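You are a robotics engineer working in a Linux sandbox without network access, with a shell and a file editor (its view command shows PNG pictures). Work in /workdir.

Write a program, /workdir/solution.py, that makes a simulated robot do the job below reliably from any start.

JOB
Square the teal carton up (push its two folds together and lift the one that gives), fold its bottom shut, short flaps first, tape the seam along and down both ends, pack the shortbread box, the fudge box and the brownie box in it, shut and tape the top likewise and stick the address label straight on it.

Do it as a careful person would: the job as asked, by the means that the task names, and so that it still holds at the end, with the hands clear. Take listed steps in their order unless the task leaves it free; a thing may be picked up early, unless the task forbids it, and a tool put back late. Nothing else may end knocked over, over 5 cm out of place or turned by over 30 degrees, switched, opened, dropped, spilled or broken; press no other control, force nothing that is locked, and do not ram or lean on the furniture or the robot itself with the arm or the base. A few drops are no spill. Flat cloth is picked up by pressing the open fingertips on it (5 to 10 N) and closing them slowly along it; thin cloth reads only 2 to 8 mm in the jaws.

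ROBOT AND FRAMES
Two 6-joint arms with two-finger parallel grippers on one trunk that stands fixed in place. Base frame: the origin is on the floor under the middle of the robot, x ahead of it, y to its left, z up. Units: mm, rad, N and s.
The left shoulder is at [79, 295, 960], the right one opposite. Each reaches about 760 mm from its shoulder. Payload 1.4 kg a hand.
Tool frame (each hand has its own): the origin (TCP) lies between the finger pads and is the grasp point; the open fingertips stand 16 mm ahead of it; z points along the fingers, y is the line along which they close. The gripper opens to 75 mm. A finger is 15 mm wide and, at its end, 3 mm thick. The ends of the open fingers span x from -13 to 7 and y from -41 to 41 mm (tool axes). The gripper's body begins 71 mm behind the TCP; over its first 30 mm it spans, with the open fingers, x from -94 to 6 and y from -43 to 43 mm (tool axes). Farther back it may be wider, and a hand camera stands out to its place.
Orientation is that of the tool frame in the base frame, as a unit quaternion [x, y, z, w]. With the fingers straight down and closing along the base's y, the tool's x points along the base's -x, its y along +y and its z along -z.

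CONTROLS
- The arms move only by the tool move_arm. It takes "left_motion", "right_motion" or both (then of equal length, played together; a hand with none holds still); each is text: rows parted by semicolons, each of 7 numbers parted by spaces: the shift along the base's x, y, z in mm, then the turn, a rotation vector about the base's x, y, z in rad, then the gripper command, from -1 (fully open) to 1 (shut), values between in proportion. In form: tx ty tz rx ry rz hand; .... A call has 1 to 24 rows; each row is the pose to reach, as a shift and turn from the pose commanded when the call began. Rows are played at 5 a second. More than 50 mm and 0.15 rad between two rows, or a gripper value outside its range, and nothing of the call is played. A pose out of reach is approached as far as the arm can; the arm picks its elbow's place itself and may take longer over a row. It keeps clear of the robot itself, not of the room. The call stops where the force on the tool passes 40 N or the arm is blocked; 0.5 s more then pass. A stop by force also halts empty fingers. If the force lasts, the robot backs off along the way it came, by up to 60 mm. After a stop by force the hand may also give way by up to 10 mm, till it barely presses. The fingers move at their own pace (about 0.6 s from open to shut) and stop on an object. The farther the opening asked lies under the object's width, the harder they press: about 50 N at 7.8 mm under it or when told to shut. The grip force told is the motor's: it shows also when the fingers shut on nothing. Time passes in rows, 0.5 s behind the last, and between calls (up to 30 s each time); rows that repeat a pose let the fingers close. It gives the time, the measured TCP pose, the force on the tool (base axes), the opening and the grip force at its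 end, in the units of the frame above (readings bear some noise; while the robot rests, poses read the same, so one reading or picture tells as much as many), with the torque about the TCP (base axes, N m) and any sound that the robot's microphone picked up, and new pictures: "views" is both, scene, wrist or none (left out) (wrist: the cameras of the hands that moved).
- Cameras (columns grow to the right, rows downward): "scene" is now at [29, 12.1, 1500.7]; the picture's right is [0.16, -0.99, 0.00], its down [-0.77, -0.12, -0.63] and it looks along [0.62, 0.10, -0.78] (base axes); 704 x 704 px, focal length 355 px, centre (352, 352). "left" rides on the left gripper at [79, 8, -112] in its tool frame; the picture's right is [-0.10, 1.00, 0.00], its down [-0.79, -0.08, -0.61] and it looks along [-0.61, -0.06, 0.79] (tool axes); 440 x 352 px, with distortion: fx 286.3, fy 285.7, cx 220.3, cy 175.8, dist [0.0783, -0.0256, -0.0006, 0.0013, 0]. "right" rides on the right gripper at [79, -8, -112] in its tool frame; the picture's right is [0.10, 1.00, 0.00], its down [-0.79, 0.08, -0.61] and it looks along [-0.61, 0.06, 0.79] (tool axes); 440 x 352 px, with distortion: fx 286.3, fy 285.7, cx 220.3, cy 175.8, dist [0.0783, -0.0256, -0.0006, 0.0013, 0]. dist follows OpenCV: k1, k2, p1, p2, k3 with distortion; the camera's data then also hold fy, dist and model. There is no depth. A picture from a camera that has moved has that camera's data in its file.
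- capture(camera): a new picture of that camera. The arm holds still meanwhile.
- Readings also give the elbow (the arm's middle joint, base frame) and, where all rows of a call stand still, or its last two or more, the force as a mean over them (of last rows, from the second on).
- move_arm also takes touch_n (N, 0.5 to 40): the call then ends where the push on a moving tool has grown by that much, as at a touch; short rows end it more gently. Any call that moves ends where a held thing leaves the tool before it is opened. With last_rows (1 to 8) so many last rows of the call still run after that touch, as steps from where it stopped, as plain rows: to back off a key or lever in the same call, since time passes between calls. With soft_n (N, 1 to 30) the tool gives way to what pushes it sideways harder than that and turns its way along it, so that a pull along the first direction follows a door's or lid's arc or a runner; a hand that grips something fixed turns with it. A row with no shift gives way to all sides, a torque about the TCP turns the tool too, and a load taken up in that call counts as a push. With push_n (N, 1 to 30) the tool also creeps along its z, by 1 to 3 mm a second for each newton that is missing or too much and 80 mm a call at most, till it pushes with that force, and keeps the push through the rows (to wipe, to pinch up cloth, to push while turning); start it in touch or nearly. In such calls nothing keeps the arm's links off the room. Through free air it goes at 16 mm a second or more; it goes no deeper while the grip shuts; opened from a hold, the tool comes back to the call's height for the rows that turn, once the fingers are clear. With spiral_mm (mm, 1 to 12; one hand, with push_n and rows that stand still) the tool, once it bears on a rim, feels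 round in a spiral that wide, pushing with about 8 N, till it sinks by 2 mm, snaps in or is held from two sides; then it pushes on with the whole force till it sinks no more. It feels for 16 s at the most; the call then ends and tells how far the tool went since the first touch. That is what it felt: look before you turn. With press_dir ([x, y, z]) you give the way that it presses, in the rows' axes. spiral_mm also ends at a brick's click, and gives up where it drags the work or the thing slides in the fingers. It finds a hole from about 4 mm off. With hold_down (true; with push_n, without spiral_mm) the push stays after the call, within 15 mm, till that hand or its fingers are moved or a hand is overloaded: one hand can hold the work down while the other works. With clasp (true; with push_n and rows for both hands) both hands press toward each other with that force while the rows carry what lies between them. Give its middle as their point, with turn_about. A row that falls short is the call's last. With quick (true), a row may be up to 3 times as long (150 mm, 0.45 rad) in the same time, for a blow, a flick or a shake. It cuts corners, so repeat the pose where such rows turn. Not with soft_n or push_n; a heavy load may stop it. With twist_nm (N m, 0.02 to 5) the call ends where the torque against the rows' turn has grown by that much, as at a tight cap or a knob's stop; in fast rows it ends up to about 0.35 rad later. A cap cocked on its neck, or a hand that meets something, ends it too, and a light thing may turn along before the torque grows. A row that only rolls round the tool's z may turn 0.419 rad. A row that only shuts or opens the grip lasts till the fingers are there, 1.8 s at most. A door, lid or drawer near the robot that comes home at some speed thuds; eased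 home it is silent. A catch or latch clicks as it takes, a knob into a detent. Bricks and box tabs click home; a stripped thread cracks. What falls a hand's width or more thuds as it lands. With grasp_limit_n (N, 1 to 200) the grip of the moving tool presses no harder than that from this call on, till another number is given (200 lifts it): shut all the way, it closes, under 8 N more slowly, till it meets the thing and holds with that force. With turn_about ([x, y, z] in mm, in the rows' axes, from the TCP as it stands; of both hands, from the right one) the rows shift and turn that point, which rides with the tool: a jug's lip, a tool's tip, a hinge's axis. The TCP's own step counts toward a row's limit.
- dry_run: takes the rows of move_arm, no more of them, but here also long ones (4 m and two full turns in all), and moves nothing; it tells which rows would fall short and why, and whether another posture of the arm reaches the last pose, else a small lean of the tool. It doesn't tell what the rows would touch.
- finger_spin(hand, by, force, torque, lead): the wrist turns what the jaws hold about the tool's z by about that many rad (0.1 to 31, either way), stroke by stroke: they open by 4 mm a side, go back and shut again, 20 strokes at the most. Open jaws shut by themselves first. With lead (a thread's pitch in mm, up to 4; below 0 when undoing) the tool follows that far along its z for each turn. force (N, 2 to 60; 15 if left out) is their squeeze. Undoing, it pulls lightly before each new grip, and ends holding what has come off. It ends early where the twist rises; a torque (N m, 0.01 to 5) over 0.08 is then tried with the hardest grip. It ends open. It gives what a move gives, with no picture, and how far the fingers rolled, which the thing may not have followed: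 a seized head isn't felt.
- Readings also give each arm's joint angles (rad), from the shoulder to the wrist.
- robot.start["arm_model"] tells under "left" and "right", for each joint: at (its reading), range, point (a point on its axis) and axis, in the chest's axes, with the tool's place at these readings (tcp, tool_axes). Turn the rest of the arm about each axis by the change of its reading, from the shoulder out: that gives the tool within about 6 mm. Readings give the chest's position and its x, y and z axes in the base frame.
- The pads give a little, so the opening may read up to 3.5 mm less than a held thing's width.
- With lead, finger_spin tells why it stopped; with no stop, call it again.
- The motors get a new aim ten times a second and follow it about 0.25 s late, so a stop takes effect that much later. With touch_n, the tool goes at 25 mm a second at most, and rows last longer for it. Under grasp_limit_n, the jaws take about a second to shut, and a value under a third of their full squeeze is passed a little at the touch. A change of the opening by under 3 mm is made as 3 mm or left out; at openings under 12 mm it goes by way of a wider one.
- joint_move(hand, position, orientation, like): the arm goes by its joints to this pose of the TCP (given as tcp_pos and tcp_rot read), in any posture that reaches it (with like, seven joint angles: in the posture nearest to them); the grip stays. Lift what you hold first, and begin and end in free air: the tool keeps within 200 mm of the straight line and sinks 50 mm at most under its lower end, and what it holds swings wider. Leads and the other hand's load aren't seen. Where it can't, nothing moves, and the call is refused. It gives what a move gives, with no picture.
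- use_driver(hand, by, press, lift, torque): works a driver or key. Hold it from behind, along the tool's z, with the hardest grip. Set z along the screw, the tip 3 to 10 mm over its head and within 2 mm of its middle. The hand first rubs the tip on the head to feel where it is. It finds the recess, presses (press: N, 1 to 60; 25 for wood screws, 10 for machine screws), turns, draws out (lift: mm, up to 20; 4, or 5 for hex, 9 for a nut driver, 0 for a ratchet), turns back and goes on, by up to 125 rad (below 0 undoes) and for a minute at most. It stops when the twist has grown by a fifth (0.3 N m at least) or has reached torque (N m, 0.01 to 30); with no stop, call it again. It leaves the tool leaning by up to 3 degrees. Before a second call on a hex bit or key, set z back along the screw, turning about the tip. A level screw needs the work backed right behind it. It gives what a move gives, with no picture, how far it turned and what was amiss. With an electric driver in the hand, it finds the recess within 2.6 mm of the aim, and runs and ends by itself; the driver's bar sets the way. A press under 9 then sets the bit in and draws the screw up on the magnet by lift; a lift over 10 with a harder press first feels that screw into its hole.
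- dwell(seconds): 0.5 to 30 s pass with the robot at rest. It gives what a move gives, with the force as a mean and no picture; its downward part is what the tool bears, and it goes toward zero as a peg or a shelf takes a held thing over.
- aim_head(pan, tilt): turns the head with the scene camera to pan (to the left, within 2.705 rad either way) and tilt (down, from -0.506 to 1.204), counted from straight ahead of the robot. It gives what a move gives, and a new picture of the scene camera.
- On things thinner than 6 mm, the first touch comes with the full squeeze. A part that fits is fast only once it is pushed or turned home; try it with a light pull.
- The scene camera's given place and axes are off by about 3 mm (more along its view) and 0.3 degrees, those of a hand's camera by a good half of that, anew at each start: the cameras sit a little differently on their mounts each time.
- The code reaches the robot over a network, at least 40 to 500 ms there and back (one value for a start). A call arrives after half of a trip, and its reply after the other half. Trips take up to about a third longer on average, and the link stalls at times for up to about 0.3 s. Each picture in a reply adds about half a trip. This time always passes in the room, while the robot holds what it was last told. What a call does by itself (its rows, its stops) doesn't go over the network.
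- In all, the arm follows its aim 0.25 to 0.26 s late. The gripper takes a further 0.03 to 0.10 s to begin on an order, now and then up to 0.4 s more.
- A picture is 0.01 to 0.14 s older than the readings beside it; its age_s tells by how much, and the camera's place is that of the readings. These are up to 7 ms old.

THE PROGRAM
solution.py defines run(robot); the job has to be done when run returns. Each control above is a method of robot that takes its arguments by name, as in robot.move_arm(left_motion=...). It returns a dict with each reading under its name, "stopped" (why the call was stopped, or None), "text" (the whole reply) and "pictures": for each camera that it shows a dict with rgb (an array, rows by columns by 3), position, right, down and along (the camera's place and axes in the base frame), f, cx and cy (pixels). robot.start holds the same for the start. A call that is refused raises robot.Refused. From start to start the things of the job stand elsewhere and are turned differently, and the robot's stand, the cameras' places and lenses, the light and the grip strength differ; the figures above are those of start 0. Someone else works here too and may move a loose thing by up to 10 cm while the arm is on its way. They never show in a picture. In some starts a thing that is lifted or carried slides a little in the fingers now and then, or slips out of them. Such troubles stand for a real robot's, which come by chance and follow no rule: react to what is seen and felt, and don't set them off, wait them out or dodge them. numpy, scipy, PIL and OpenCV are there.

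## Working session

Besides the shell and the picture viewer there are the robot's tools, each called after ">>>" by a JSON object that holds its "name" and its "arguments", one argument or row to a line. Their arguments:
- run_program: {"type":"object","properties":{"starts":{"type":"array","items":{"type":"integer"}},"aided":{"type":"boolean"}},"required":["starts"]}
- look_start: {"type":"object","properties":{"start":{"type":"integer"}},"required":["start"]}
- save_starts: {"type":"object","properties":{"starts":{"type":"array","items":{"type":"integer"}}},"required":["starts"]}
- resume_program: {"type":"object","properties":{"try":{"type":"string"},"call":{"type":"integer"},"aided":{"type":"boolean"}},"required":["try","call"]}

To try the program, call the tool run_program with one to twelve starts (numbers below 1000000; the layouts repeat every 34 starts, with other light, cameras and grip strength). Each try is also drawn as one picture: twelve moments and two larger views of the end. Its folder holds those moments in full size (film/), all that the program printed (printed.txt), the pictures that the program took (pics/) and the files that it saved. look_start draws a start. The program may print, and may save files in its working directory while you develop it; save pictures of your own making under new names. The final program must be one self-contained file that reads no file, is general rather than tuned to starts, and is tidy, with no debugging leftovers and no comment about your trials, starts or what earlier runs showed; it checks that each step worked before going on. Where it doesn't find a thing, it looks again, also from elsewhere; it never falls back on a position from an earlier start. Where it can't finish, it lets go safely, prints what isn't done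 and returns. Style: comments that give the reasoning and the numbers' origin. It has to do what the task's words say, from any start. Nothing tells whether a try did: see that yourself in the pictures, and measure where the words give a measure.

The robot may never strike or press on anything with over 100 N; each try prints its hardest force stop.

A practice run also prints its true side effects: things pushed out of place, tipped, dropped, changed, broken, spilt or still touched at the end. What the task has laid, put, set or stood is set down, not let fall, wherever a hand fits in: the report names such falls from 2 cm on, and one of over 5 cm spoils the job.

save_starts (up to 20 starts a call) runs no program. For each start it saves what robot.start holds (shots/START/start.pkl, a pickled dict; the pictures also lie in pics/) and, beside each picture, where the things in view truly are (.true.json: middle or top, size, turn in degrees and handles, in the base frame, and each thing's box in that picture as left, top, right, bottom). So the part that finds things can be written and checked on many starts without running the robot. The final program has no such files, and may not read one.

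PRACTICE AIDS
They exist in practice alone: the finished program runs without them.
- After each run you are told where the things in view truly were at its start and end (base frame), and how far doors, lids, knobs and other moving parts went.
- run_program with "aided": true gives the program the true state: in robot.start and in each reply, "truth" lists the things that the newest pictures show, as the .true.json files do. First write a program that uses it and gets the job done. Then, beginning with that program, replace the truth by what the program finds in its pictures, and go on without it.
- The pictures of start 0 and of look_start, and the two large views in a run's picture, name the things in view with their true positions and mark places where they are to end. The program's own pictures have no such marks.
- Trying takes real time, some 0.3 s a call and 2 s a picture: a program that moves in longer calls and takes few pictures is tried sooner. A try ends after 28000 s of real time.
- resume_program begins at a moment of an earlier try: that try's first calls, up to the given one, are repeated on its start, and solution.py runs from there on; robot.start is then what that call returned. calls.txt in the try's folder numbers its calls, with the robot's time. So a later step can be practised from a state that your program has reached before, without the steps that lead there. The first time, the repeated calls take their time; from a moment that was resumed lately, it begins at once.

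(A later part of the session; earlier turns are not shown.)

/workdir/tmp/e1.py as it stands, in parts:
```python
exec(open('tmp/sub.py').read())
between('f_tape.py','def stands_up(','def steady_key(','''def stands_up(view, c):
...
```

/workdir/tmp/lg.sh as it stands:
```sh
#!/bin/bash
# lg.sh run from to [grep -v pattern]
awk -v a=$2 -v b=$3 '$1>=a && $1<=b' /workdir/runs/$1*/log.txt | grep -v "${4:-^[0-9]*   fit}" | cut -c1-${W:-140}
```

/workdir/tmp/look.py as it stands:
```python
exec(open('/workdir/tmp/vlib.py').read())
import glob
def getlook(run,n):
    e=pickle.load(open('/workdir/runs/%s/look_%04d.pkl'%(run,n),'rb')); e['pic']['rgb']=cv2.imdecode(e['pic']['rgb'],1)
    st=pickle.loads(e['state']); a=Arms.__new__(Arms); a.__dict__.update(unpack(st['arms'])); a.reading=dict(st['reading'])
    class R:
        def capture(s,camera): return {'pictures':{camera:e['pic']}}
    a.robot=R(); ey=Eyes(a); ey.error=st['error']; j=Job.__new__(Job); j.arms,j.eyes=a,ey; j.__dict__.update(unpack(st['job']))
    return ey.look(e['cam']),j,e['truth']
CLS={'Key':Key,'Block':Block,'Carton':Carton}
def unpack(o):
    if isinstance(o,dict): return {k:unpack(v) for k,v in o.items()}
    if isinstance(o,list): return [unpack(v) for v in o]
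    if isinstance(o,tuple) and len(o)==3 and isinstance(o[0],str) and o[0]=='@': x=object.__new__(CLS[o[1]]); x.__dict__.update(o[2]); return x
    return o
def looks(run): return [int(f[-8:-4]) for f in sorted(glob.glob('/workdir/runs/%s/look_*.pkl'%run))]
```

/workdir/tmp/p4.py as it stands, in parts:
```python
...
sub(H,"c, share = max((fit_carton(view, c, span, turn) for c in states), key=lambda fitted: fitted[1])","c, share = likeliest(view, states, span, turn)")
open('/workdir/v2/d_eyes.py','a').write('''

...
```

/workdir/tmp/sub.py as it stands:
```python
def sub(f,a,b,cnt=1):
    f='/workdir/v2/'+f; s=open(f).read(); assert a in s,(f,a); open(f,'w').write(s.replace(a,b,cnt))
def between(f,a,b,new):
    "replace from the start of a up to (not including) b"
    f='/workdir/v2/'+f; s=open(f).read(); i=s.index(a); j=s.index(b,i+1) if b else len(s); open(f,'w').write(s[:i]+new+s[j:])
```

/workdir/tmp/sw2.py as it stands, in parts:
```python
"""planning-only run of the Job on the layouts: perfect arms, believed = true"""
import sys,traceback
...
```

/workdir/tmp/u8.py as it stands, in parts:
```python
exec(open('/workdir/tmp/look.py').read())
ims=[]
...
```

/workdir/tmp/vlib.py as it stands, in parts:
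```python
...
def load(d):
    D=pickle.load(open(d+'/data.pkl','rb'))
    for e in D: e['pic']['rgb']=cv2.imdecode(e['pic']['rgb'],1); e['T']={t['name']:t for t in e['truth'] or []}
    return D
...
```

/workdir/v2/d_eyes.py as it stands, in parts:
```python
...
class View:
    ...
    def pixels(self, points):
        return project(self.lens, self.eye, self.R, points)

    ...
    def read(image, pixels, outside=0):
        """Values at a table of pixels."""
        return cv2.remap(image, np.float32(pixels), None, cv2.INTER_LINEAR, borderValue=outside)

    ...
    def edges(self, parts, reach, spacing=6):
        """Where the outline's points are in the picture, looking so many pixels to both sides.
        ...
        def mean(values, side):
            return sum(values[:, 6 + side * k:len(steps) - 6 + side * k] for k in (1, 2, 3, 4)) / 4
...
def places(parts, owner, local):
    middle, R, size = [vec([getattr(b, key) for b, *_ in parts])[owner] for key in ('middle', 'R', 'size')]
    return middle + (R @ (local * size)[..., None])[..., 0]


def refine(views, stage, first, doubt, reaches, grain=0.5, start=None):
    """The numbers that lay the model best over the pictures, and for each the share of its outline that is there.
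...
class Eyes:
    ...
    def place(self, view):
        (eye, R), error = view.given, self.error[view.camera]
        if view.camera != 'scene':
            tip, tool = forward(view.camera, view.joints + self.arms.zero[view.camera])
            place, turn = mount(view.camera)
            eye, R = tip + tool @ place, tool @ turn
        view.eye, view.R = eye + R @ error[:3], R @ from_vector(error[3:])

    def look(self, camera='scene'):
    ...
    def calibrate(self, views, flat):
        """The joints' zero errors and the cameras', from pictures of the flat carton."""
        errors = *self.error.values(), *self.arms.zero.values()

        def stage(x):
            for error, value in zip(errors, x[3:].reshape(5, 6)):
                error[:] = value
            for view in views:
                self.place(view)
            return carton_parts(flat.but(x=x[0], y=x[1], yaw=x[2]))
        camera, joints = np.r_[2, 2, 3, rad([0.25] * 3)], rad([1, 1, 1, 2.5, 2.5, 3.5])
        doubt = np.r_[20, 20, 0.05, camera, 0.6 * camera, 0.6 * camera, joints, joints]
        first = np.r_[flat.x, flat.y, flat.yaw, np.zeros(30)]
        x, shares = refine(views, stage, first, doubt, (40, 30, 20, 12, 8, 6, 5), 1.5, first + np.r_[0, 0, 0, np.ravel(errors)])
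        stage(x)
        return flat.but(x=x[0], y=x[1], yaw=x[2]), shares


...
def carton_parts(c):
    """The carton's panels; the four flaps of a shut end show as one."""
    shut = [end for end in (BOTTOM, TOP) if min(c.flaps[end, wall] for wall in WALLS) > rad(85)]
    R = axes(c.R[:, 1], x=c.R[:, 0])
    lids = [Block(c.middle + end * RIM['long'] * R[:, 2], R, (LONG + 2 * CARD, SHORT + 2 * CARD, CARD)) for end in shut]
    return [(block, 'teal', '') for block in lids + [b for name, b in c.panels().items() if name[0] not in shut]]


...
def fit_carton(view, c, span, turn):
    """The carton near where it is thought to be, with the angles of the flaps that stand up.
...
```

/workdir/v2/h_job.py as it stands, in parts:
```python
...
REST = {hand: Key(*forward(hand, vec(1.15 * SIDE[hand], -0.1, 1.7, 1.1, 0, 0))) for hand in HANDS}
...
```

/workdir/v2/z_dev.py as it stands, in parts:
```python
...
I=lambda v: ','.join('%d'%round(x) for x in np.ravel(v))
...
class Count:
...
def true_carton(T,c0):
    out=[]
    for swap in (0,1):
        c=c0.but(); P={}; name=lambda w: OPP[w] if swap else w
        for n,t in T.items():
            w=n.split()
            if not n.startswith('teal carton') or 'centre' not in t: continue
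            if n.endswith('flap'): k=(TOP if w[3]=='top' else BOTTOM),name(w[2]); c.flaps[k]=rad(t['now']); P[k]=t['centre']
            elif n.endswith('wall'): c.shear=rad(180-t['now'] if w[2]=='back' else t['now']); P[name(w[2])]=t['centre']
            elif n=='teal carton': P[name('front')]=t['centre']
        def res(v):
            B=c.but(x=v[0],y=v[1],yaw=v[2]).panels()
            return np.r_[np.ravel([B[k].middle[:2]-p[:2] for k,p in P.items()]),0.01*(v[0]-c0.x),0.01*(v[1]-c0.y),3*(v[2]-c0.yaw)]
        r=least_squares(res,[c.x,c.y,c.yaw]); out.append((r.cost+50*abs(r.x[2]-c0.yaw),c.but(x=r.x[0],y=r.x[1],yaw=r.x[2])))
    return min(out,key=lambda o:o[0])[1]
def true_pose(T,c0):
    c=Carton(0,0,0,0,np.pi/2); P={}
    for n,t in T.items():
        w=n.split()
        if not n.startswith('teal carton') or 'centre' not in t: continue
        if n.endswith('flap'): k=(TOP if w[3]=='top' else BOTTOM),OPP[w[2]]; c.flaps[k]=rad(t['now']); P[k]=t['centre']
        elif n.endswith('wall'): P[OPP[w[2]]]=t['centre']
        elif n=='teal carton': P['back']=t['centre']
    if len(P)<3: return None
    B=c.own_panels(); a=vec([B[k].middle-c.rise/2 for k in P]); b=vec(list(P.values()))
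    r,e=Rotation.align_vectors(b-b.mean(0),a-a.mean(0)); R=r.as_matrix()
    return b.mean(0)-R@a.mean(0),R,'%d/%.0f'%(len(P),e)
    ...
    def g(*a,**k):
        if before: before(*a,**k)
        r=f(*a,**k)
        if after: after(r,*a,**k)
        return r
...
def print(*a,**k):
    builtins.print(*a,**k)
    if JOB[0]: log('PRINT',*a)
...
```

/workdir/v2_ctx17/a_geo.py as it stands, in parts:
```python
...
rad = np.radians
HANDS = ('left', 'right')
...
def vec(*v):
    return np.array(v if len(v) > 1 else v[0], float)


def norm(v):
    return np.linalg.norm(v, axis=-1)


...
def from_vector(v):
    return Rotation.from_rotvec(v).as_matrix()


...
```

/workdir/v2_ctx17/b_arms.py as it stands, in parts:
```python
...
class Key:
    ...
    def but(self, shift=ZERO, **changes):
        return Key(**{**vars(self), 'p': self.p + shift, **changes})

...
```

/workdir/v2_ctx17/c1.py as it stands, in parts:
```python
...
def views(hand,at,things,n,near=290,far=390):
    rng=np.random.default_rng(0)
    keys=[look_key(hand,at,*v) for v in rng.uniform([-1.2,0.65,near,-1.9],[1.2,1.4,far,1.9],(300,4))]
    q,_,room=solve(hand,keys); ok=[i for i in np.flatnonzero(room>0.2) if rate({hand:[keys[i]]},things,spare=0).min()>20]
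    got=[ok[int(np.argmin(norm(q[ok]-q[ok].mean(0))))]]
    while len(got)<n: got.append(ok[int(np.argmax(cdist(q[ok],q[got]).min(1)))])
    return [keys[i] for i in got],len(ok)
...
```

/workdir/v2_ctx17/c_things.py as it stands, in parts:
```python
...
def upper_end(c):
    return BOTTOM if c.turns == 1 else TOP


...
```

```bash
cd /workdir; export OMP_NUM_THREADS=1; cat tmp/vlib.py | head -30; cat > tmp/w2.py <<'E'
exec(open('/workdir/tmp/look.py').read())
import sys
from scipy.optimize import least_squares
src=open('/workdir/v2/z_dev.py').read()
exec(src[src.index("OPP={"):src.index("def true_pose")])
for run in sys.argv[1:]:
    items=[]
    for n in looks(run):
        e=pickle.load(open('/workdir/runs/%s/look_%04d.pkl'%(run,n),'rb'))
        if e['cam']!='scene': continue
        T=e['truth']; k=sum(1 for a,t in T.items() if a.startswith('teal carton') and 'centre' in t)
        if k<5: continue
        v,j,T=getlook(run,n)
        if j.c is None or j.c.turns==2 or norm(j.arms.goal['left'].p-REST['left'].p)>5 or norm(j.arms.goal['right'].p-REST['right'].p)>5: continue
        c=true_carton(T,j.c)
        items.append((n,v,c,j))
    # one for each kind
    pick={}
    for it in items: pick.setdefault((it[2].turns,min(it[2].flaps[upper_end(it[2]),w] for w in HANDS)>1.2),[]).append(it)
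    use=[x for l in pick.values() for x in (l[:1]+l[-1:] if len(l)>1 else l)]
    lens=use[0][1].lens
    class M:
        def __init__(s,v,c): s.v=v; s.parts=carton_parts(c)
    for free in (0,1):
        x=np.zeros(7)
        def setc(x):
            for n,v,c,j in use:
                eye,R=v.given; v.eye,v.R=eye+R@x[:3],R@from_vector(x[3:6]); v.lens=(lens[0]*(1+x[6]),lens[1]*(1+x[6]))+lens[2:]
        doubt=np.r_[3,3,5,rad([.4]*3),0.03 if free else 1e-6]
        for reach in (7,5,3,3):
            setc(x); E=[v.edges(carton_parts(c),reach) for n,v,c,j in use]
            def res(d):
                setc(d*doubt); return np.r_[np.concatenate([(((v.pixels(places(carton_parts(c),o,l))-px)*nm).sum(1))[f] for (n,v,c,j),(o,l,nm,px,f) in zip(use,E)])/1.5,d]
            x=least_squares(res,x/doubt,loss='cauchy',f_scale=0.6).x*doubt
        setc(x)
        out=[]
        for (n,v,c,j) in use:
            o,l,nm,px,f=v.edges(carton_parts(c),4); m=((v.pixels(places(carton_parts(c),o,l))-px)*nm).sum(1)
            out.append('%d/t%d:%.2f,%+.1f'%(n,c.turns,(f&(abs(m)<1.44)).mean(),np.median(m[f])))
        print(run,x[:3].round(1),np.degrees(x[3:6]).round(2),'f%+.3f'%x[6],*out)
    print('    believed',use[-1][3].eyes.error['scene'][:3].round(1),np.degrees(use[-1][3].eyes.error['scene'][3:]).round(2))
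E
timeout 550 python3 tmp/w2.py 106_start107 106_start50 106_start36 106_start77 106_start69
```

```text
exec(open('/workdir/tmp/lib2.py').read()); exec(open('/workdir/v2/x_dev.py').read())
def load(d):
    D=pickle.load(open(d+'/data.pkl','rb'))
    for e in D: e['pic']['rgb']=cv2.imdecode(e['pic']['rgb'],1); e['T']={t['name']:t for t in e['truth'] or []}
    return D
def given(p): return vec(p['position']),axes(vec(p['along']),x=vec(p['right']))
def draw(v,parts,reach=3,sc=2,box=None):
    im=cv2.resize(np.uint8(np.clip(v.rgb*np.where(v.hidden[...,None],0.5,1),0,255))[...,::-1].copy(),None,fx=sc,fy=sc,interpolation=cv2.INTER_CUBIC)
    o,l,n,px,f=v.edges(parts,reach); h=v.pixels(places(parts,o,l)); P=lambda p: tuple(np.int32((p+0.5)*sc*16-8).tolist())
    for a,b,g in zip(h,px,f):
        if g: cv2.line(im,P(a),P(b),(0,255,255),1,16,4)
        cv2.circle(im,P(a),16,(255,0,255) if g else (0,0,255),-1,16,4)
    return im if box is None else im[int(box[1]*sc):int(box[3]*sc),int(box[0]*sc):int(box[2]*sc)]
def sheet(ims,cols,out='/workdir/tmp/s.png'):
    H=max(i.shape[0] for i in ims);W=max(i.shape[1] for i in ims); ims=[cv2.copyMakeBorder(i,0,H-i.shape[0],0,W-i.shape[1],0) for i in ims]
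    while len(ims)%cols: ims.append(ims[0]*0)
    cv2.imwrite(out,np.vstack([np.hstack(ims[i:i+cols]) for i in range(0,len(ims),cols)]))
class Replay:
    "arms stand-in for a saved picture"
    def __init__(s): s.zero={h:np.zeros(6) for h in HANDS}; s.robot=s
    def capture(s,camera): return {'pictures':{camera:s.e['pic']}}
    def note(s,r): return r
    def read_joints(s,h): return s.e['q'][h]
    def joints(s,h): return s.e['q'][h]+s.zero[h]
    def opening(s,h): return s.e['w'][h]
def see(eyes,e): eyes.arms.e=e; return eyes.look(e['cam'])
def calib(d,verbose=True):
    D=load(d); eyes=Eyes(Replay()); E=[e for e in D if e['tag'] in('first','cal')]; V=[see(eyes,e) for e in E]; c0=true_flat(D); t=time.time()
    c,sh=eyes.calibrate(V,find_flat(V[0])[0])
    if verbose: print(d[-7:],'%.1fs'%(time.time()-t),vec(c.x-c0.x,c.y-c0.y,np.degrees(c.yaw-c0.yaw)),I(sh*100),*[e[:3].round(1) for e in eyes.error.values()],'\n   ',*[np.degrees(eyes.arms.zero[h]) for h in HANDS])Traceback (most recent call last):
  File "/workdir/tmp/w2.py", line 21, in <module>
    lens=use[0][1].lens
         ~~~^^^
IndexError: list index out of range
```

```bash
cd /workdir; export OMP_NUM_THREADS=1; cat > tmp/w3.py <<'E'
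import pickle,glob,sys
for f in sorted(glob.glob('runs/%s/look_*.pkl'%sys.argv[1])):
    e=pickle.load(open(f,'rb'))
    print(e['n'],e['cam'][0],sum(1 for a,t in e['truth'].items() if a.startswith('teal carton') and 'centre' in t),end=' | ')
E
python3 tmp/w3.py 106_start107; echo;  python3 tmp/w3.py 106_start50; ls shots | head -50 | tr '\n' ' '
```

```text
3 s 2 | 6 l 9 | 9 l 9 | 12 l 9 | 14 l 9 | 18 r 9 | 20 r 9 | 23 r 9 | 26 r 9 | 28 s 2 | 29 s 2 | 32 l 2 | 35 s 2 | 37 l 2 | 39 s 2 | 41 r 9 | 43 r 9 | 46 r 8 | 48 r 9 | 51 l 2 | 54 r 6 | 56 s 2 | 58 r 9 | 60 s 2 | 62 r 9 | 66 l 9 | 69 l 6 | 71 l 8 | 74 l 9 | 78 r 9 | 80 r 9 | 83 r 9 | 85 r 9 | 87 s 2 | 88 s 2 | 90 r 10 | 97 r 7 | 101 s 2 | 103 r 6 | 105 r 8 | 107 r 9 | 109 r 8 | 117 r 9 | 119 s 2 | 121 s 9 | 126 s 2 | 128 s 9 | 133 s 2 | 135 s 9 | 140 s 1 | 142 s 9 | 147 s 1 | 149 r 7 | 153 s 1 | 155 r 9 | 157 r 8 | 165 r 3 | 168 s 1 | 171 s 8 | 190 s 1 | 193 s 9 | 209 s 1 | 211 s 11 | 221 s 1 | 223 s 11 | 233 s 1 | 236 s 11 | 249 s 1 | 251 s 11 | 261 s 1 | 264 s 11 | 274 s 1 | 276 r 7 | 283 l 10 | 287 s 11 | 330 s 1 | 333 s 11 | 334 s 11 | 336 s 11 | 339 s 11 | 342 s 12 | 344 s 12 | 346 s 1 | 349 l 8 | 352 s 1 | 354 s 8 | 355 s 8 | 357 s 8 | 362 s 1 | 365 r 10 | 368 s 1 | 371 s 10 | 372 s 10 | 374 s 10 | 377 s 11 | 384 s 1 | 386 r 11 | 388 s 1 | 
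3 s 1 | 5 l 9 | 8 l 9 | 11 l 8 | 14 l 9 | 18 r 9 | 20 r 9 | 23 r 9 | 25 r 9 | 27 s 2 | 28 s 2 | 31 l 4 | 34 s 2 | 36 r 7 | 38 s 2 | 40 l 6 | 42 s 2 | 44 r 9 | 47 r 9 | 50 s 2 | 52 r 8 | 55 r 8 | 59 l 10 | 62 l 10 | 65 l 10 | 68 l 9 | 72 r 8 | 75 r 8 | 78 r 8 | 81 r 9 | 83 s 2 | 84 s 2 | 85 s 2 | 87 l 3 | 89 s 2 | 91 r 9 | 98 r 9 | 106 r 8 | 108 s 2 | 110 s 9 | 115 s 2 | 118 s 9 | 138 s 3 | 141 s 9 | 157 s 2 | 159 s 12 | 169 s 2 | 171 s 11 | 181 s 2 | 184 s 11 | 197 s 2 | 199 s 10 | 209 s 2 | 212 s 11 | 222 s 1 | 224 r 7 | 231 l 10 | 235 s 10 | 279 s 0 | 282 s 10 | 283 s 10 | 285 s 10 | 288 s 10 | 291 s 11 | 293 s 12 | 296 s 1 | 299 r 12 | 302 s 1 | 0 1 10 11 12 13 14 15 16 17 18 19 2 20 21 22 23 24 25 26 27 28 29 3 30 31 32 33 4 5 6 7 8 9 
```

```bash
cd /workdir; export OMP_NUM_THREADS=1; python3 - <<'E'
s=open('tmp/w2.py').read()
a=s.index("    for n in looks(run):"); b=s.index("    # one for each kind")
s=s[:a]+'''    L=looks(run); ES=[pickle.load(open('/workdir/runs/%s/look_%04d.pkl'%(run,n),'rb')) for n in L]
    for n,e,e2 in zip(L,ES,ES[1:]):
        cnt=lambda T: sum(1 for a,t in T.items() if a.startswith('teal carton') and 'centre' in t)
        if e['cam']!='scene' or cnt(e['truth'])>4 or cnt(e2['truth'])<7 or 'teal carton' not in e['truth'] or 'teal carton' not in e2['truth']: continue
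        if norm(vec(e['truth']['teal carton']['centre'])-e2['truth']['teal carton']['centre'])>1: continue
        v,j,T=getlook(run,n)
        if j.c is None or j.c.turns==2: continue
        c=true_carton(e2['truth'],j.c)
        items.append((n,v,c,j))
'''+s[b:]
open('tmp/w2.py','w').write(s)
E
timeout 550 python3 tmp/w2.py 106_start107 106_start50 106_start36 106_start77 106_start69
```

```text
106_start107 [  3.   -8.3 -23.7] [-0.13 -0.56  0.15] f+0.000 39/t0:0.90,-0.3 209/t0:0.13,-0.9 221/t1:0.95,+0.3 233/t1:0.95,+0.3 249/t1:0.97,-0.0 330/t1:0.94,+0.0 384/t3:0.21,-1.0
106_start107 [  0.6  -7.  -42.7] [-0.06 -0.37  0.1 ] f+0.025 39/t0:0.92,-0.2 209/t0:0.12,-2.3 221/t1:0.96,+0.2 233/t1:0.94,+0.3 249/t1:0.96,-0.0 330/t1:0.94,+0.1 384/t3:0.15,-1.1
    believed [ 1.   0.7 -1.1] [-0.17  0.3   0.05]
106_start50 [ 2.7 -5.9 -6.2] [-0.17 -0.2  -0.15] f+0.000 34/t0:0.97,-0.3 157/t0:0.11,-0.4 169/t1:0.91,+0.2 181/t1:0.93,+0.1 197/t1:0.92,+0.0 222/t1:0.99,-0.0
106_start50 [  1.   -5.7 -21.3] [-0.17 -0.07 -0.18] f+0.020 34/t0:0.97,-0.2 157/t0:0.11,-0.4 169/t1:0.92,+0.1 181/t1:0.93,+0.1 197/t1:0.93,+0.0 222/t1:0.99,+0.0
    believed [ 1.   0.8 -0.7] [-0.2   0.25  0.04]
106_start36 [  0.   -1.2 -15.9] [ 0.45 -0.36 -0.24] f-0.000 34/t0:1.00,-0.3 144/t0:0.98,-0.3 217/t1:0.93,+0.1 229/t1:0.94,+0.1 246/t1:0.95,-0.1 335/t1:0.92,+0.3 372/t3:0.77,+0.4 457/t3:0.80,+0.2 480/t3:0.88,+0.2 570/t3:0.76,+0.5
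106_start36 [ 0.7 -1.2  0.1] [ 0.46 -0.42 -0.2 ] f-0.021 34/t0:1.00,-0.4 144/t0:0.98,-0.4 217/t1:0.93,+0.2 229/t1:0.93,+0.1 246/t1:0.95,-0.1 335/t1:0.92,+0.3 372/t3:0.77,+0.3 457/t3:0.82,+0.2 480/t3:0.88,+0.2 570/t3:0.76,+0.5
    believed [ 0.3 -2.  -0.1] [ 0.47  0.09 -0.07]
106_start77 [  1.6   0.  -13.8] [-0.16 -0.16 -0.17] f-0.000 33/t0:0.97,-0.1 41/t0:0.95,-0.1 183/t1:0.91,+0.3 195/t1:0.88,+0.2 211/t1:0.87,+0.1 251/t1:0.92,+0.2
106_start77 [ 4.  -0.1 -1.1] [-0.16 -0.34 -0.15] f-0.017 33/t0:0.97,-0.2 41/t0:0.95,-0.1 183/t1:0.90,+0.3 195/t1:0.89,+0.2 211/t1:0.88,+0.1 251/t1:0.93,+0.2
    believed [ 1.1  0.7 -0.9] [-0.16  0.27  0.01]
106_start69 [  1.2  -0.7 -11.5] [-0.05 -0.03  0.27] f-0.000 40/t0:0.71,-0.4 224/t0:0.11,+0.6 236/t1:0.87,+0.0 248/t1:0.88,+0.1 264/t1:0.90,-0.2 409/t1:0.89,+0.2 447/t3:0.81,+0.7 576/t3:0.87,+0.7 591/t3:0.92,+0.2 611/t3:0.93,-0.2
106_start69 [ 2.6 -0.7  1. ] [-0.04 -0.14  0.29] f-0.017 40/t0:0.71,-0.5 224/t0:0.12,+0.6 236/t1:0.87,+0.0 248/t1:0.88,+0.1 264/t1:0.90,-0.2 409/t1:0.91,+0.2 447/t3:0.85,+0.7 576/t3:0.87,+0.7 591/t3:0.92,+0.2 611/t3:0.93,-0.2
    believed [ 0.9  0.8 -0.9] [-0.18  0.26  0.05]
```

```bash
cd /workdir; export OMP_NUM_THREADS=1; python3 - <<'E'
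s=open('tmp/w2.py').read()
s=s.replace("        items.append((n,v,c,j))","        if fit_carton(v,c,10,0.05)[1]>0.4 and abs(fit_carton(v,c,10,0.05)[0].yaw-c.yaw)<0.1: items.append((n,v,c,j))")
s=s.replace("for free in (0,1):","for free in (0,1,2):").replace("x=np.zeros(7)","x=np.zeros(8)").replace("0.03 if free else 1e-6]","0.03 if free==1 else 1e-6,1 if free==2 else 1e-6]")
s=s.replace("-px)*nm).sum(1))[f] for","-px)*nm).sum(1)-d[7]*doubt[7])[f] for").replace("-px)*nm).sum(1)\n","-px)*nm).sum(1)-x[7]\n")
s=s.replace("x=least_squares(res,x/doubt,loss='cauchy',f_scale=0.6).x*doubt","r=least_squares(res,x/doubt,loss='cauchy',f_scale=0.6); x=r.x*doubt")
s=s.replace("'f%+.3f'%x[6],","'f%+.3f b%+.2f cost %.0f'%(x[6],x[7],r.cost),")
open('tmp/w2.py','w').write(s)
E
timeout 550 python3 tmp/w2.py 106_start107 106_start50 106_start36 106_start77 106_start69 | cut -c1-200
```

```text
106_start107 [  2.8  -8.  -23.1] [-0.09 -0.53  0.2 ] f+0.000 b+0.00 cost 29 39/t0:0.95,-0.3 190/t0:0.92,-0.2 221/t1:0.95,+0.3 233/t1:0.95,+0.3 249/t1:0.97,-0.0 330/t1:0.93,+0.1
106_start107 [  0.7  -6.7 -38. ] [-0.01 -0.38  0.16] f+0.019 b+0.00 cost 29 39/t0:0.95,-0.3 190/t0:0.92,-0.1 221/t1:0.96,+0.3 233/t1:0.95,+0.3 249/t1:0.96,-0.0 330/t1:0.94,+0.1
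106_start107 [  2.4  -9.7 -18. ] [-0.18 -0.48  0.23] f+0.000 b+0.29 cost 27 39/t0:0.95,-0.3 190/t0:0.92,-0.3 221/t1:0.94,+0.2 233/t1:0.95,+0.2 249/t1:0.96,-0.0 330/t1:0.93,+0.0
    believed [ 1.   0.7 -1.1] [-0.17  0.3   0.05]
106_start50 [ 2.  -5.9 -5.7] [-0.16 -0.14 -0.1 ] f+0.000 b+0.00 cost 17 34/t0:0.97,-0.3 138/t0:0.97,-0.2 169/t1:0.91,+0.2 181/t1:0.93,+0.1 197/t1:0.93,+0.1 222/t1:0.99,+0.0
106_start50 [  0.8  -5.4 -15.9] [-0.12 -0.06 -0.13] f+0.013 b+0.00 cost 17 34/t0:0.97,-0.2 138/t0:0.97,-0.1 169/t1:0.91,+0.1 181/t1:0.93,+0.1 197/t1:0.92,+0.0 222/t1:0.99,+0.0
106_start50 [ 2.1 -6.4 -3. ] [-0.18 -0.13 -0.1 ] f+0.000 b+0.14 cost 16 34/t0:0.97,-0.3 138/t0:0.97,-0.2 169/t1:0.93,+0.1 181/t1:0.93,+0.1 197/t1:0.94,+0.1 222/t1:0.99,-0.1
    believed [ 1.   0.8 -0.7] [-0.2   0.25  0.04]
106_start36 [  0.   -1.2 -15.9] [ 0.45 -0.36 -0.24] f-0.000 b+0.00 cost 40 34/t0:1.00,-0.3 144/t0:0.98,-0.3 217/t1:0.93,+0.1 229/t1:0.94,+0.1 246/t1:0.95,-0.1 335/t1:0.92,+0.3 372/t3:0.77,+0.4 457/t3:
106_start36 [ 0.7 -1.2  0.1] [ 0.46 -0.42 -0.2 ] f-0.021 b+0.00 cost 39 34/t0:1.00,-0.4 144/t0:0.98,-0.4 217/t1:0.93,+0.2 229/t1:0.93,+0.1 246/t1:0.95,-0.1 335/t1:0.92,+0.3 372/t3:0.77,+0.3 457/t3:0.8
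106_start36 [ 0.1 -4.2 -8.4] [ 0.24 -0.31 -0.22] f-0.000 b+0.41 cost 37 34/t0:1.00,-0.3 144/t0:0.98,-0.3 217/t1:0.93,+0.1 229/t1:0.94,-0.0 246/t1:0.94,-0.2 335/t1:0.92,+0.3 372/t3:0.76,+0.4 457/t3:0.8
    believed [ 0.3 -2.  -0.1] [ 0.47  0.09 -0.07]
106_start77 [  1.6   0.  -13.8] [-0.16 -0.16 -0.17] f-0.000 b+0.00 cost 33 33/t0:0.97,-0.1 41/t0:0.95,-0.1 183/t1:0.91,+0.3 195/t1:0.88,+0.2 211/t1:0.87,+0.1 251/t1:0.92,+0.2
106_start77 [ 3.9 -0.1 -1.1] [-0.16 -0.34 -0.15] f-0.017 b+0.00 cost 32 33/t0:0.97,-0.2 41/t0:0.95,-0.1 183/t1:0.90,+0.3 195/t1:0.89,+0.2 211/t1:0.88,+0.1 251/t1:0.93,+0.2
106_start77 [ 1.6 -1.1 -7. ] [-0.24 -0.1  -0.1 ] f-0.000 b+0.42 cost 28 33/t0:0.98,-0.1 41/t0:0.98,-0.2 183/t1:0.92,+0.3 195/t1:0.88,+0.1 211/t1:0.88,-0.0 251/t1:0.95,-0.0
    believed [ 1.1  0.7 -0.9] [-0.16  0.27  0.01]
106_start69 [  1.3  -0.7 -10.8] [-0.04 -0.03  0.28] f-0.000 b+0.00 cost 47 40/t0:0.79,-0.3 205/t0:0.99,-0.2 236/t1:0.87,+0.0 248/t1:0.89,+0.1 264/t1:0.90,-0.2 409/t1:0.89,+0.3 447/t3:0.79,+0.7 576/t3:
106_start69 [ 2.7 -1.2  0.2] [-0.06 -0.14  0.31] f-0.014 b+0.00 cost 46 40/t0:0.81,-0.4 205/t0:0.99,-0.3 236/t1:0.87,+0.1 248/t1:0.89,+0.1 264/t1:0.90,-0.2 409/t1:0.89,+0.2 447/t3:0.83,+0.7 576/t3:0.8
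106_start69 [ 1.6 -1.3 -5.7] [-0.07 -0.03  0.25] f-0.000 b+0.32 cost 44 40/t0:0.93,-0.3 205/t0:0.99,-0.3 236/t1:0.86,-0.0 248/t1:0.89,-0.0 264/t1:0.89,-0.2 409/t1:0.88,+0.1 447/t3:0.81,+0.7 576/t3:0.8
    believed [ 0.9  0.8 -0.9] [-0.18  0.26  0.05]
```

```bash
cd /workdir; export OMP_NUM_THREADS=1; cat > tmp/w4.py <<'E'
exec(open('/workdir/tmp/look.py').read())
import sys
from scipy.optimize import least_squares
src=open('/workdir/v2/z_dev.py').read()
exec(src[src.index("OPP={"):src.index("def true_pose")])
def calibrate(self, views, flat, dz, second):
    errors = *self.error.values(), *self.arms.zero.values()
    def stage(x):
        for error, value in zip(errors, x[3:].reshape(5, 6)):
            error[:] = value
        for view in views:
            self.place(view)
        return carton_parts(flat.but(x=x[0], y=x[1], yaw=x[2]))
    camera, joints = np.r_[2, 2, 3, rad([0.25] * 3)], rad([1, 1, 1, 2.5, 2.5, 3.5])
    sc=camera.copy(); sc[2]=dz
    if dz>3: sc[:2]=3; sc[3:]=rad(0.3)
    doubt = np.r_[20, 20, 0.05, sc, 0.6 * camera, 0.6 * camera, joints, joints]
    first = np.r_[flat.x, flat.y, flat.yaw, np.zeros(30)]
    x, shares = refine(views+views[:1]*second, stage, first, doubt, (40, 30, 20, 12, 8, 6, 5), 1.5, first)
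    stage(x)
    return flat.but(x=x[0], y=x[1], yaw=x[2]), shares
for run in sys.argv[1:]:
    log=open('/workdir/runs/%s/log.txt'%run).read().splitlines()
    cal=[int(l.split()[0]) for l in log if ' calib ' in l]
    L=looks(run); ES={n:pickle.load(open('/workdir/runs/%s/look_%04d.pkl'%(run,n),'rb')) for n in L}
    far=[n for n in L if n<cal[0] and ES[n]['cam']!='scene'][-8:]; near=[n for n in L if n<cal[1] and ES[n]['cam']!='scene'][-8:]
    G=[getlook(run,n) for n in [L[0]]+far+near]; V=[g[0] for g in G]; j=G[-1][1]; c0=true_carton(G[1][2],j.c)
    later=[]
    for n,n2 in zip(L,L[1:]):
        e,e2=ES[n],ES[n2]; cnt=lambda T: sum(1 for a,t in T.items() if a.startswith('teal carton') and 'centre' in t)
        if n<cal[1] or e['cam']!='scene' or cnt(e['truth'])>4 or cnt(e2['truth'])<7 or 'teal carton' not in e['truth'] or 'teal carton' not in e2['truth']: continue
        if norm(vec(e['truth']['teal carton']['centre'])-e2['truth']['teal carton']['centre'])>1: continue
        v,jj,T=getlook(run,n)
        if jj.c.turns in(1,3): later.append((v,true_carton(e2['truth'],jj.c)))
    later=later[::max(1,len(later)//4)]
    for dz,second in ((3,0),(15,0),(15,4)):
        c,sh=calibrate(j.eyes,V,j.c,dz,second)
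        out=[]
        for v,ct in later:
            j.eyes.place(v); f,s=fit_carton(v,ct,30,0.2); out.append('%s,%.0f:%.2f'%(I((f.middle-ct.middle)[:2]),np.degrees(f.yaw-ct.yaw),s))
        print(run[4:],dz,second,I((c.middle-c0.middle)[:2]),j.eyes.error['scene'][:3].round(1),np.degrees(j.eyes.error['scene'][3:]).round(2),'%.2f'%sh[1:17].mean(),*out)
E
(timeout 550 python3 tmp/w4.py 106_start107 106_start50 106_start36 106_start80 > tmp/o1 &  timeout 550 python3 tmp/w4.py 106_start77 106_start69 106_start67 106_start94 >tmp/o2; wait); cat tmp/o1 tmp/o2 | cut -c1-200
```

```text
start107 3 0 -15,-9 [ 1.   0.7 -1.1] [-0.17  0.3   0.05] 0.96 -10,-7,1:0.91 -10,-7,1:0.90 -11,-6,0:0.76 -11,-8,-1:0.74 -12,-5,1:0.61 -9,-11,5:0.51 -13,-11,-8:0.31
start107 15 0 -16,-10 [  1.4   1.3 -14.2] [-0.19  0.27  0.08] 0.96 -12,-8,0:0.93 -11,-8,0:0.91 -13,-7,0:0.86 -13,-8,-0:0.92 -13,-8,0:0.83 -12,-8,1:0.78 -3,-13,4:0.23
start107 15 4 -16,-9 [  1.2   1.4 -17.3] [-0.2   0.29  0.16] 0.96 -12,-9,0:0.94 -12,-8,0:0.91 -13,-8,0:0.89 -14,-9,-0:0.92 -13,-8,0:0.87 -14,-8,0:0.77 3,-11,-5:0.43
start50 3 0 -13,-5 [ 1.   0.8 -0.7] [-0.2   0.25  0.04] 0.98 -9,-3,-0:0.92 -9,-3,-0:0.93 -9,-3,-0:0.92 -9,-3,-1:0.94 -8,-3,0:0.96
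start50 15 0 -13,-5 [ 1.4  1.2 -7.3] [-0.19  0.24  0.06] 0.98 -10,-4,-0:0.93 -10,-4,-0:0.91 -10,-4,-0:0.94 -9,-4,-1:0.94 -9,-4,-0:0.96
start50 15 4 -13,-5 [ 1.7  1.4 -6.2] [-0.23  0.31  0.18] 0.98 -11,-5,-0:0.93 -11,-5,-0:0.91 -11,-5,-1:0.94 -10,-5,-1:0.94 -10,-5,-0:0.96
start36 3 0 7,-8 [ 0.3 -2.  -0.1] [ 0.47  0.09 -0.07] 0.98 3,-6,-0:0.94 2,-7,-1:0.89 -10,-5,7:0.57 -5,-6,1:0.62 -1,-7,2:0.89
start36 15 0 7,-8 [ 0.5 -3.6 -2.1] [ 0.54  0.1  -0.06] 0.98 5,-7,-0:0.94 5,-8,-1:0.92 4,-9,2:0.82 1,-7,3:0.81 2,-8,2:0.89
start36 15 4 7,-7 [ 0.4 -4.7 -4.4] [0.68 0.12 0.06] 0.98 9,-8,-0:0.93 9,-9,-1:0.92 6,-10,1:0.76 4,-8,2:0.85 5,-8,2:0.89
start80 3 0 -19,-9 [ 1.3  1.1 -0.8] [-0.27  0.34  0.07] 0.98 -6,-1,0:0.90 -8,-2,-0:0.85 -13,1,4:0.57 -9,-1,2:0.79 -12,-1,2:0.84
start80 15 0 -19,-9 [  2.2   2.3 -18.7] [-0.37  0.4   0.11] 0.98 -10,-5,-0:0.90 -10,-5,-0:0.93 -13,-5,2:0.81 -9,-5,0:0.86 -12,-4,1:0.91
start80 15 4 -18,-8 [  2.3   2.9 -24.6] [-0.44  0.46  0.23] 0.98 -13,-6,-0:0.90 -12,-7,-0:0.91 -14,-8,2:0.80 -11,-6,-0:0.85 -13,-6,0:0.93
start77 3 0 -4,-7 [ 1.1  0.7 -0.9] [-0.17  0.27  0.01] 0.98 1,-5,-0:0.92 1,-5,-0:0.89 0,-4,-0:0.83 0,-5,-1:0.91 0,-4,-0:0.81 0,-4,-0:0.82 0,-4,-0:0.80
start77 15 0 -4,-8 [  1.8   0.8 -10.3] [-0.14  0.29  0.03] 0.98 0,-7,-0:0.92 0,-7,-0:0.87 0,-7,-0:0.91 0,-8,-1:0.92 0,-6,-0:0.97 0,-6,-0:0.97 0,-6,-0:0.97
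start77 15 4 -4,-7 [  1.8   0.8 -11.1] [-0.15  0.36  0.17] 0.98 0,-8,-0:0.92 -1,-8,-1:0.86 -1,-8,-1:0.92 -1,-8,-1:0.92 -1,-7,-1:0.97 0,-7,-1:0.97 0,-7,-1:0.97
start69 3 0 -7,-4 [ 0.9  0.8 -0.9] [-0.18  0.26  0.05] 0.99 -2,-3,0:0.89 -3,-3,-0:0.84 -7,-1,1:0.70 -5,-3,2:0.74 -6,-4,1:0.84
start69 15 0 -7,-5 [ 1.3  1.  -7.1] [-0.16  0.23  0.07] 0.99 -3,-4,0:0.87 -3,-3,-0:0.88 -6,-3,1:0.72 -4,-3,1:0.79 -5,-4,1:0.90
start69 15 4 -7,-4 [ 1.2  1.  -6.3] [-0.17  0.27  0.25] 0.99 -3,-4,0:0.87 -3,-4,-0:0.87 -6,-3,1:0.73 -4,-2,0:0.76 -6,-5,1:0.90
start67 3 0 -3,-6 [ 0.2  1.1 -0.7] [-0.26  0.06  0.04] 0.97 1,-7,0:0.96 0,-6,-0:0.88 -5,-4,1:0.67 -2,-6,1:0.88 -3,-6,3:0.88
start67 15 0 -3,-6 [ 0.2  1.6 -5.4] [-0.25  0.05  0.06] 0.97 1,-7,0:0.95 0,-6,-0:0.93 -4,-5,1:0.67 -2,-7,1:0.90 -2,-7,2:0.90
start67 15 4 -3,-5 [-0.   1.7 -5.8] [-0.28  0.06  0.18] 0.97 0,-7,-0:0.95 -1,-6,-0:0.93 -5,-6,1:0.72 -3,-7,1:0.90 -3,-5,1:0.93
start94 3 0 -3,2 [-0.6  1.1 -1.5] [-0.25 -0.13  0.05] 0.98 -1,-2,0:0.94 -1,-2,-1:0.79 3,0,0:0.74 -6,0,1:0.82
start94 15 0 -3,2 [ -1.6   1.2 -14.4] [-0.19 -0.23  0.07] 0.98 -1,0,-0:0.94 0,0,-1:0.94 4,0,-0:0.87 -1,0,1:0.91
start94 15 4 -3,2 [ -1.8   0.8 -17.5] [-0.2  -0.28  0.15] 0.98 -1,0,-0:0.94 1,0,-1:0.95 5,0,-0:0.89 -1,0,1:0.96
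```

```bash
cd /workdir; export OMP_NUM_THREADS=1; python3 - <<'E'
exec(open('tmp/sub.py').read())
sub('d_eyes.py','''        camera, joints = np.r_[2, 2, 3, rad([0.25] * 3)], rad([1, 1, 1, 2.5, 2.5, 3.5])
        doubt = np.r_[20, 20, 0.05, camera, 0.6 * camera, 0.6 * camera, joints, joints]
''','''        # The scene camera is up to 25 mm off along its view. Its one picture counts as four, since its edges are the sharpest.
        scene, camera, joints = np.r_[3, 3, 15, rad([0.3] * 3)], np.r_[1.2, 1.2, 1.8, rad([0.15] * 3)], rad([1, 1, 1, 2.5, 2.5, 3.5])
        doubt = np.r_[20, 20, 0.05, scene, camera, camera, joints, joints]
''')
sub('d_eyes.py',"x, shares = refine(views, stage, first, doubt, (40,","x, shares = refine(views + views[:1] * 3, stage, first, doubt, (40,")
E
W=130 tmp/lg.sh 106_start57 76 260 'carton [0-9]\|  fit'
```

```text
76 ===== 1 make room 194.2
76 PIVOT_GUN
76    plan_pivot 29,84,69,125,22
78 again right tape gun 591,-613,5 true 593,-603,769,5
78    plan_pivot 33,84,69,125,22
80   hold tape gun 22.0
83 RELAY shortbread box
83    plan_relay (74, 'left', 1, [-3.6, -0.24, 0.0, 0.0], '408,93,759')
87 again left shortbread box 406,-27,76 true 411,-19,759,-103,0
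89   hold shortbread box 49.0
90   hold shortbread box 49.0
92   hold shortbread box 49.0
94 again left shortbread box 408,97,120 true 410,100,759,-59,0
96 RELAY fudge box
96    plan_relay (74, 'right', -1, [-7.91, -0.6, 0.38, 0.08], '388,-547,756')
98 again right fudge box 563,-5,-39 true 563,2,756,142,0
100   hold fudge box 47.1
101   hold fudge box 47.1
103   hold fudge box 46.7
105 again right fudge box 387,-547,-101 true 397,-537,756,79,0
107 SLIDE_FLAT
116 SLIDE_FLAT
124 RELAY brownie box
124    plan_relay None
124 DRAW_NEARER brownie box
124    plan_rake ('right', array([-0.03,  0.6 ]), '29,35,28,103,18,29')
125       right goal 709,-112,827 miss -1,1,-1 0,1,0 F 0,0,0 w 28.9
126 again right brownie box 698,-117,-79 true 699,-109,758,-78,0
128       right goal 698,-117,827 miss 1,-4,-10 0,0,0 F 0,0,0 w 28.9
129       right goal 187,-583,1025 miss -2,-2,1 0,0,0 F 0,0,0 w 0.0
131       right goal 623,-156,894 miss 0,-3,-2 0,0,0 F 0,0,0 w 0.0
132 locate brownie box 655,-130,-79 true 657,-121,758,-79,0
132 RELAY brownie box
132    plan_relay None
132 DRAW_NEARER brownie box
132    plan_rake ('right', array([0.01, 0.78]), '46,73,56,105,23,30')
133       right goal 666,-128,826 miss 0,1,2 0,0,0 F 0,0,0 w 29.6
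134 again right brownie box 655,-128,-79 true 657,-121,758,-79,0
136       right goal 656,-128,826 miss 0,-1,-8 0,1,-1 F 0,0,0 w 29.6
137       right goal 187,-583,1025 miss 1,-3,0 0,0,0 F 0,0,0 w 0.0
139       right goal 574,-130,898 miss 2,2,1 0,0,0 F 0,0,0 w 0.0
142       right goal 572,-186,890 miss 0,-1,-8 0,1,0 F 0,0,0 w 0.0
143 locate brownie box 618,-138,100 true 620,-131,758,-79,0
143 RELAY brownie box
143    plan_relay (-16, 'right', -1, [-18.0, -0.87, -0.38, 0.05], '528,93,758')
145 again right brownie box 616,-143,99 true 620,-131,758,-79,0
147   hold brownie box 53.2
148   hold brownie box 52.4
150   hold brownie box 51.3
152 again right brownie box 528,100,82 true 527,105,758,-97,0
155 ===== 2 square the carton up 400.7
155 SWING
155 PRY_FLAP
155    plan_pry 33,32,33,18,22,73,21,21,19,10
171   hold flap 5.7
172    ! stopped in row 4 (right hand): the held thing left the tool; the commanded pose is now the measured one
172 PRINT trying again: stopped in row 4 (right hand): the held thing left the tool; the commanded pose is now the measured one
172 LET_GO
186 tumbled 491,-212 y-67 t0 s2 f0,0,0,0
186 SWING
186 PRY_FLAP
186    plan_pry 33,29,38,20,35,65,24,18,29,19
201   hold flap 0.0
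201 PRINT trying again: the flap is not in the jaws
201 LET_GO
202    ! left hand out of reach, approached as far as the arm can: row 6 (row 6: the arm is stretched; short by 13.0 mm and 0.035 
214 tumbled 537,-186 y-59 t0 s2 f0,0,0,0
214 SWING
214 PRY_FLAP
214    plan_pry 32,30,28,47,73,83,48,23,37,38
230   hold flap 3.0
235    ! left hand out of reach, approached as far as the arm can: row 1 (row 1: the arm is stretched; short by 26.0 mm and 0.0 ra
235 PRINT trying again: left hand out of reach, approached as far as the arm can: row 1 (row 1: the arm is stretched; short by 26.
235 LET_GO
236    ! left hand out of reach, approached as far as the arm can: row 1 (row 1: the arm is stretched; short by 27.0 mm and 0.035 
237    ! left hand out of reach, approached as far as the arm can: row 1 (row 1: the arm is stretched; short by 22.0 mm and 0.035 
238    ! left hand out of reach, approached as far as the arm can: row 1 (row 1: the arm is stretched; short by 21.0 mm and 0.035 
239    ! left hand out of reach, approached as far as the arm can: row 1 (row 1: the arm is stretched; short by 19.0 mm and 0.035 
250 tumbled 557,-162 y-55 t0 s2 f0,0,-30,0
250 SWING
250    plan_swing ('-54,80,39,50,-2', '70,27,53,23,97,93,78,65,69,88,71,79,80,60,82,48,75,50')
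251    ! left hand out of reach, approached as far as the arm can: row 2 (row 2: joint 4 at its end (1 is at the shoulder); short 
251 PRINT trying again: left hand out of reach, approached as far as the arm can: row 2 (row 2: joint 4 at its end (1 is at the sh
251 LET_GO
252    ! left hand out of reach, approached as far as the arm can: row 1 (row 1: joint 4 at its end (1 is at the shoulder); short 
```

```bash
cd /workdir; W=130 tmp/lg.sh 106_start71 150 215 'carton [0-9]\|  fit'; echo; W=130 tmp/lg.sh 106_start77 170 300 '  fit\|      [lr] '
```

```text
152 ===== 2 square the carton up 374.8
152 SWING
152 PRY_FLAP
152    plan_pry 20,9,9,19,17,80,14,32,22,18
172   hold flap 2.7
179    plan_swing ('-45,85,28,50,28', '33,1,38,-14,99,22,19,59,76,88,70,10,6,60,83,14,73,50')
184   hold flap 3.4
186   hold flap 3.0
192   hold flap 3.0
192 STAND
196    ! None heard: thud
198 PRINT trying again: the carton does not look as it should
198 LET_GO
203 tumbled 371,-340 y-45 t0 s14 f0,0,-27,0
203 SWING
203    plan_swing ('-44,83,53,50,-11', '7,0,59,1,92,67,9,90,89,85,44,33,9,87,97,92,75,30')
207    ! left hand out of reach, approached as far as the arm can: row 8 (row 8: the arm would meet the robot's body; short by 13.
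207 PRINT trying again: left hand out of reach, approached as far as the arm can: row 8 (row 8: the arm would meet the robot's bod
207 LET_GO

171   carton 30 0.91 456,-165 y-50 t1 s88 f-32,-4,2,6 true 456,-159 y-47 t1 s88 f-33,-4,2,6
171   carton 30 0.90 455,-164 y-49 t1 s86 f-32,-2,2,5 true 456,-159 y-46 t1 s86 f-33,-2,2,5
171 ===== 3 fold the bottom 465.6
171 CENTRE
171 BEND left
171    plan_bend ('right', '49,81,228,35,115,32')
173   carton 12 0.96 457,-166 y-50 t1 s88 f-31,-5,2,6 true 456,-159 y-49 t1 s90 f-33,0,0,0
174   hold flap 2.9
180   hold flap 2.5
183   carton 30 0.93 457,-168 y-50 t1 s86 f-33,22,2,6 true 456,-162 y-47 t1 s86 f-33,22,2,6
183 BEND right
183    plan_bend ('right', '45,81,228,34,112,33')
185   carton 12 0.90 457,-168 y-50 t1 s85 f-32,20,2,7 true 457,-162 y-49 t1 s88 f-33,25,0,0
186   hold flap 2.5
192   hold flap 2.5
195   carton 30 0.88 459,-166 y-49 t1 s85 f-33,20,2,30 true 457,-159 y-47 t1 s85 f-33,20,2,30
195 CENTRE
195 FOLD_SHORT
195    plan_short 43,69,159,16,80,39,82,161,23,86,30,71,46
198   carton 12 0.86 458,-165 y-49 t1 s86 f-33,20,3,30 true 457,-160 y-49 t1 s87 f-33,25,0,25
211   carton 30 0.74 458,-162 y-50 t1 s90 f-33,90,2,90 true 456,-157 y-51 t1 s90 f-33,90,2,90
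211 CENTRE
211 BEND back
211    plan_bend ('left', '39,48,165,22,55,68')
213   carton 12 0.75 457,-162 y-50 t1 s90 f-33,90,2,90 true 456,-157 y-49 t1 s88 f-33,84,-1,83
214   hold flap 2.5
220   hold flap 2.5
223   carton 30 0.91 464,-161 y-49 t1 s90 f-32,90,43,90 true 463,-154 y-49 t1 s90 f-33,90,43,90
223 BEND front
223    plan_bend ('left', '35,24,164,21,52,68')
226   carton 12 0.81 464,-162 y-49 t1 s90 f-31,90,43,90 true 464,-154 y-48 t1 s89 f-33,86,44,87
227   hold flap 2.9
231    ! stopped in row 10 (left hand): the arm was blocked; the commanded pose is now the measured one
231 PRINT trying again: stopped in row 10 (left hand): the arm was blocked; the commanded pose is now the measured one
231 LET_GO
237   carton 30 0.69 471,-153 y-57 t1 s90 f-30,90,44,90 true 470,-147 y-57 t1 s90 f-30,90,44,90
237 BEND front
237    plan_bend ('left', '46,47,165,21,58,68')
239   carton 12 0.65 470,-153 y-55 t1 s90 f-28,90,45,90 true 469,-147 y-57 t1 s90 f21,86,43,86
240   hold flap 0.0
240 PRINT trying again: the flap is not in the jaws
240 LET_GO
244   carton 30 0.74 471,-152 y-57 t1 s90 f-26,90,44,90 true 470,-147 y-57 t1 s90 f-26,90,44,90
244 BEND front
244    plan_bend ('left', '45,54,165,21,59,68')
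246   carton 12 0.66 470,-153 y-55 t1 s90 f-27,90,45,90 true 469,-147 y-57 t1 s90 f21,86,43,86
247   hold flap 0.0
247 PRINT trying again: the flap is not in the jaws
247 LET_GO
251   carton 30 0.73 471,-153 y-58 t1 s90 f-26,90,44,90 true 470,-147 y-57 t1 s90 f-26,90,44,90
251 BEND front
251    plan_bend ('left', '46,54,165,21,59,68')
253   carton 12 0.68 470,-153 y-55 t1 s90 f-27,90,45,90 true 469,-147 y-57 t1 s90 f21,86,43,86
254   hold flap 0.0
254 PRINT TROUBLE Trouble('the flap is not in the jaws') [('fold', 2337), ('bend_long', 2343), ('bend', 2287), ('grip_flap', 2267)
254 PRINT 1:74 2:126 3:171
```

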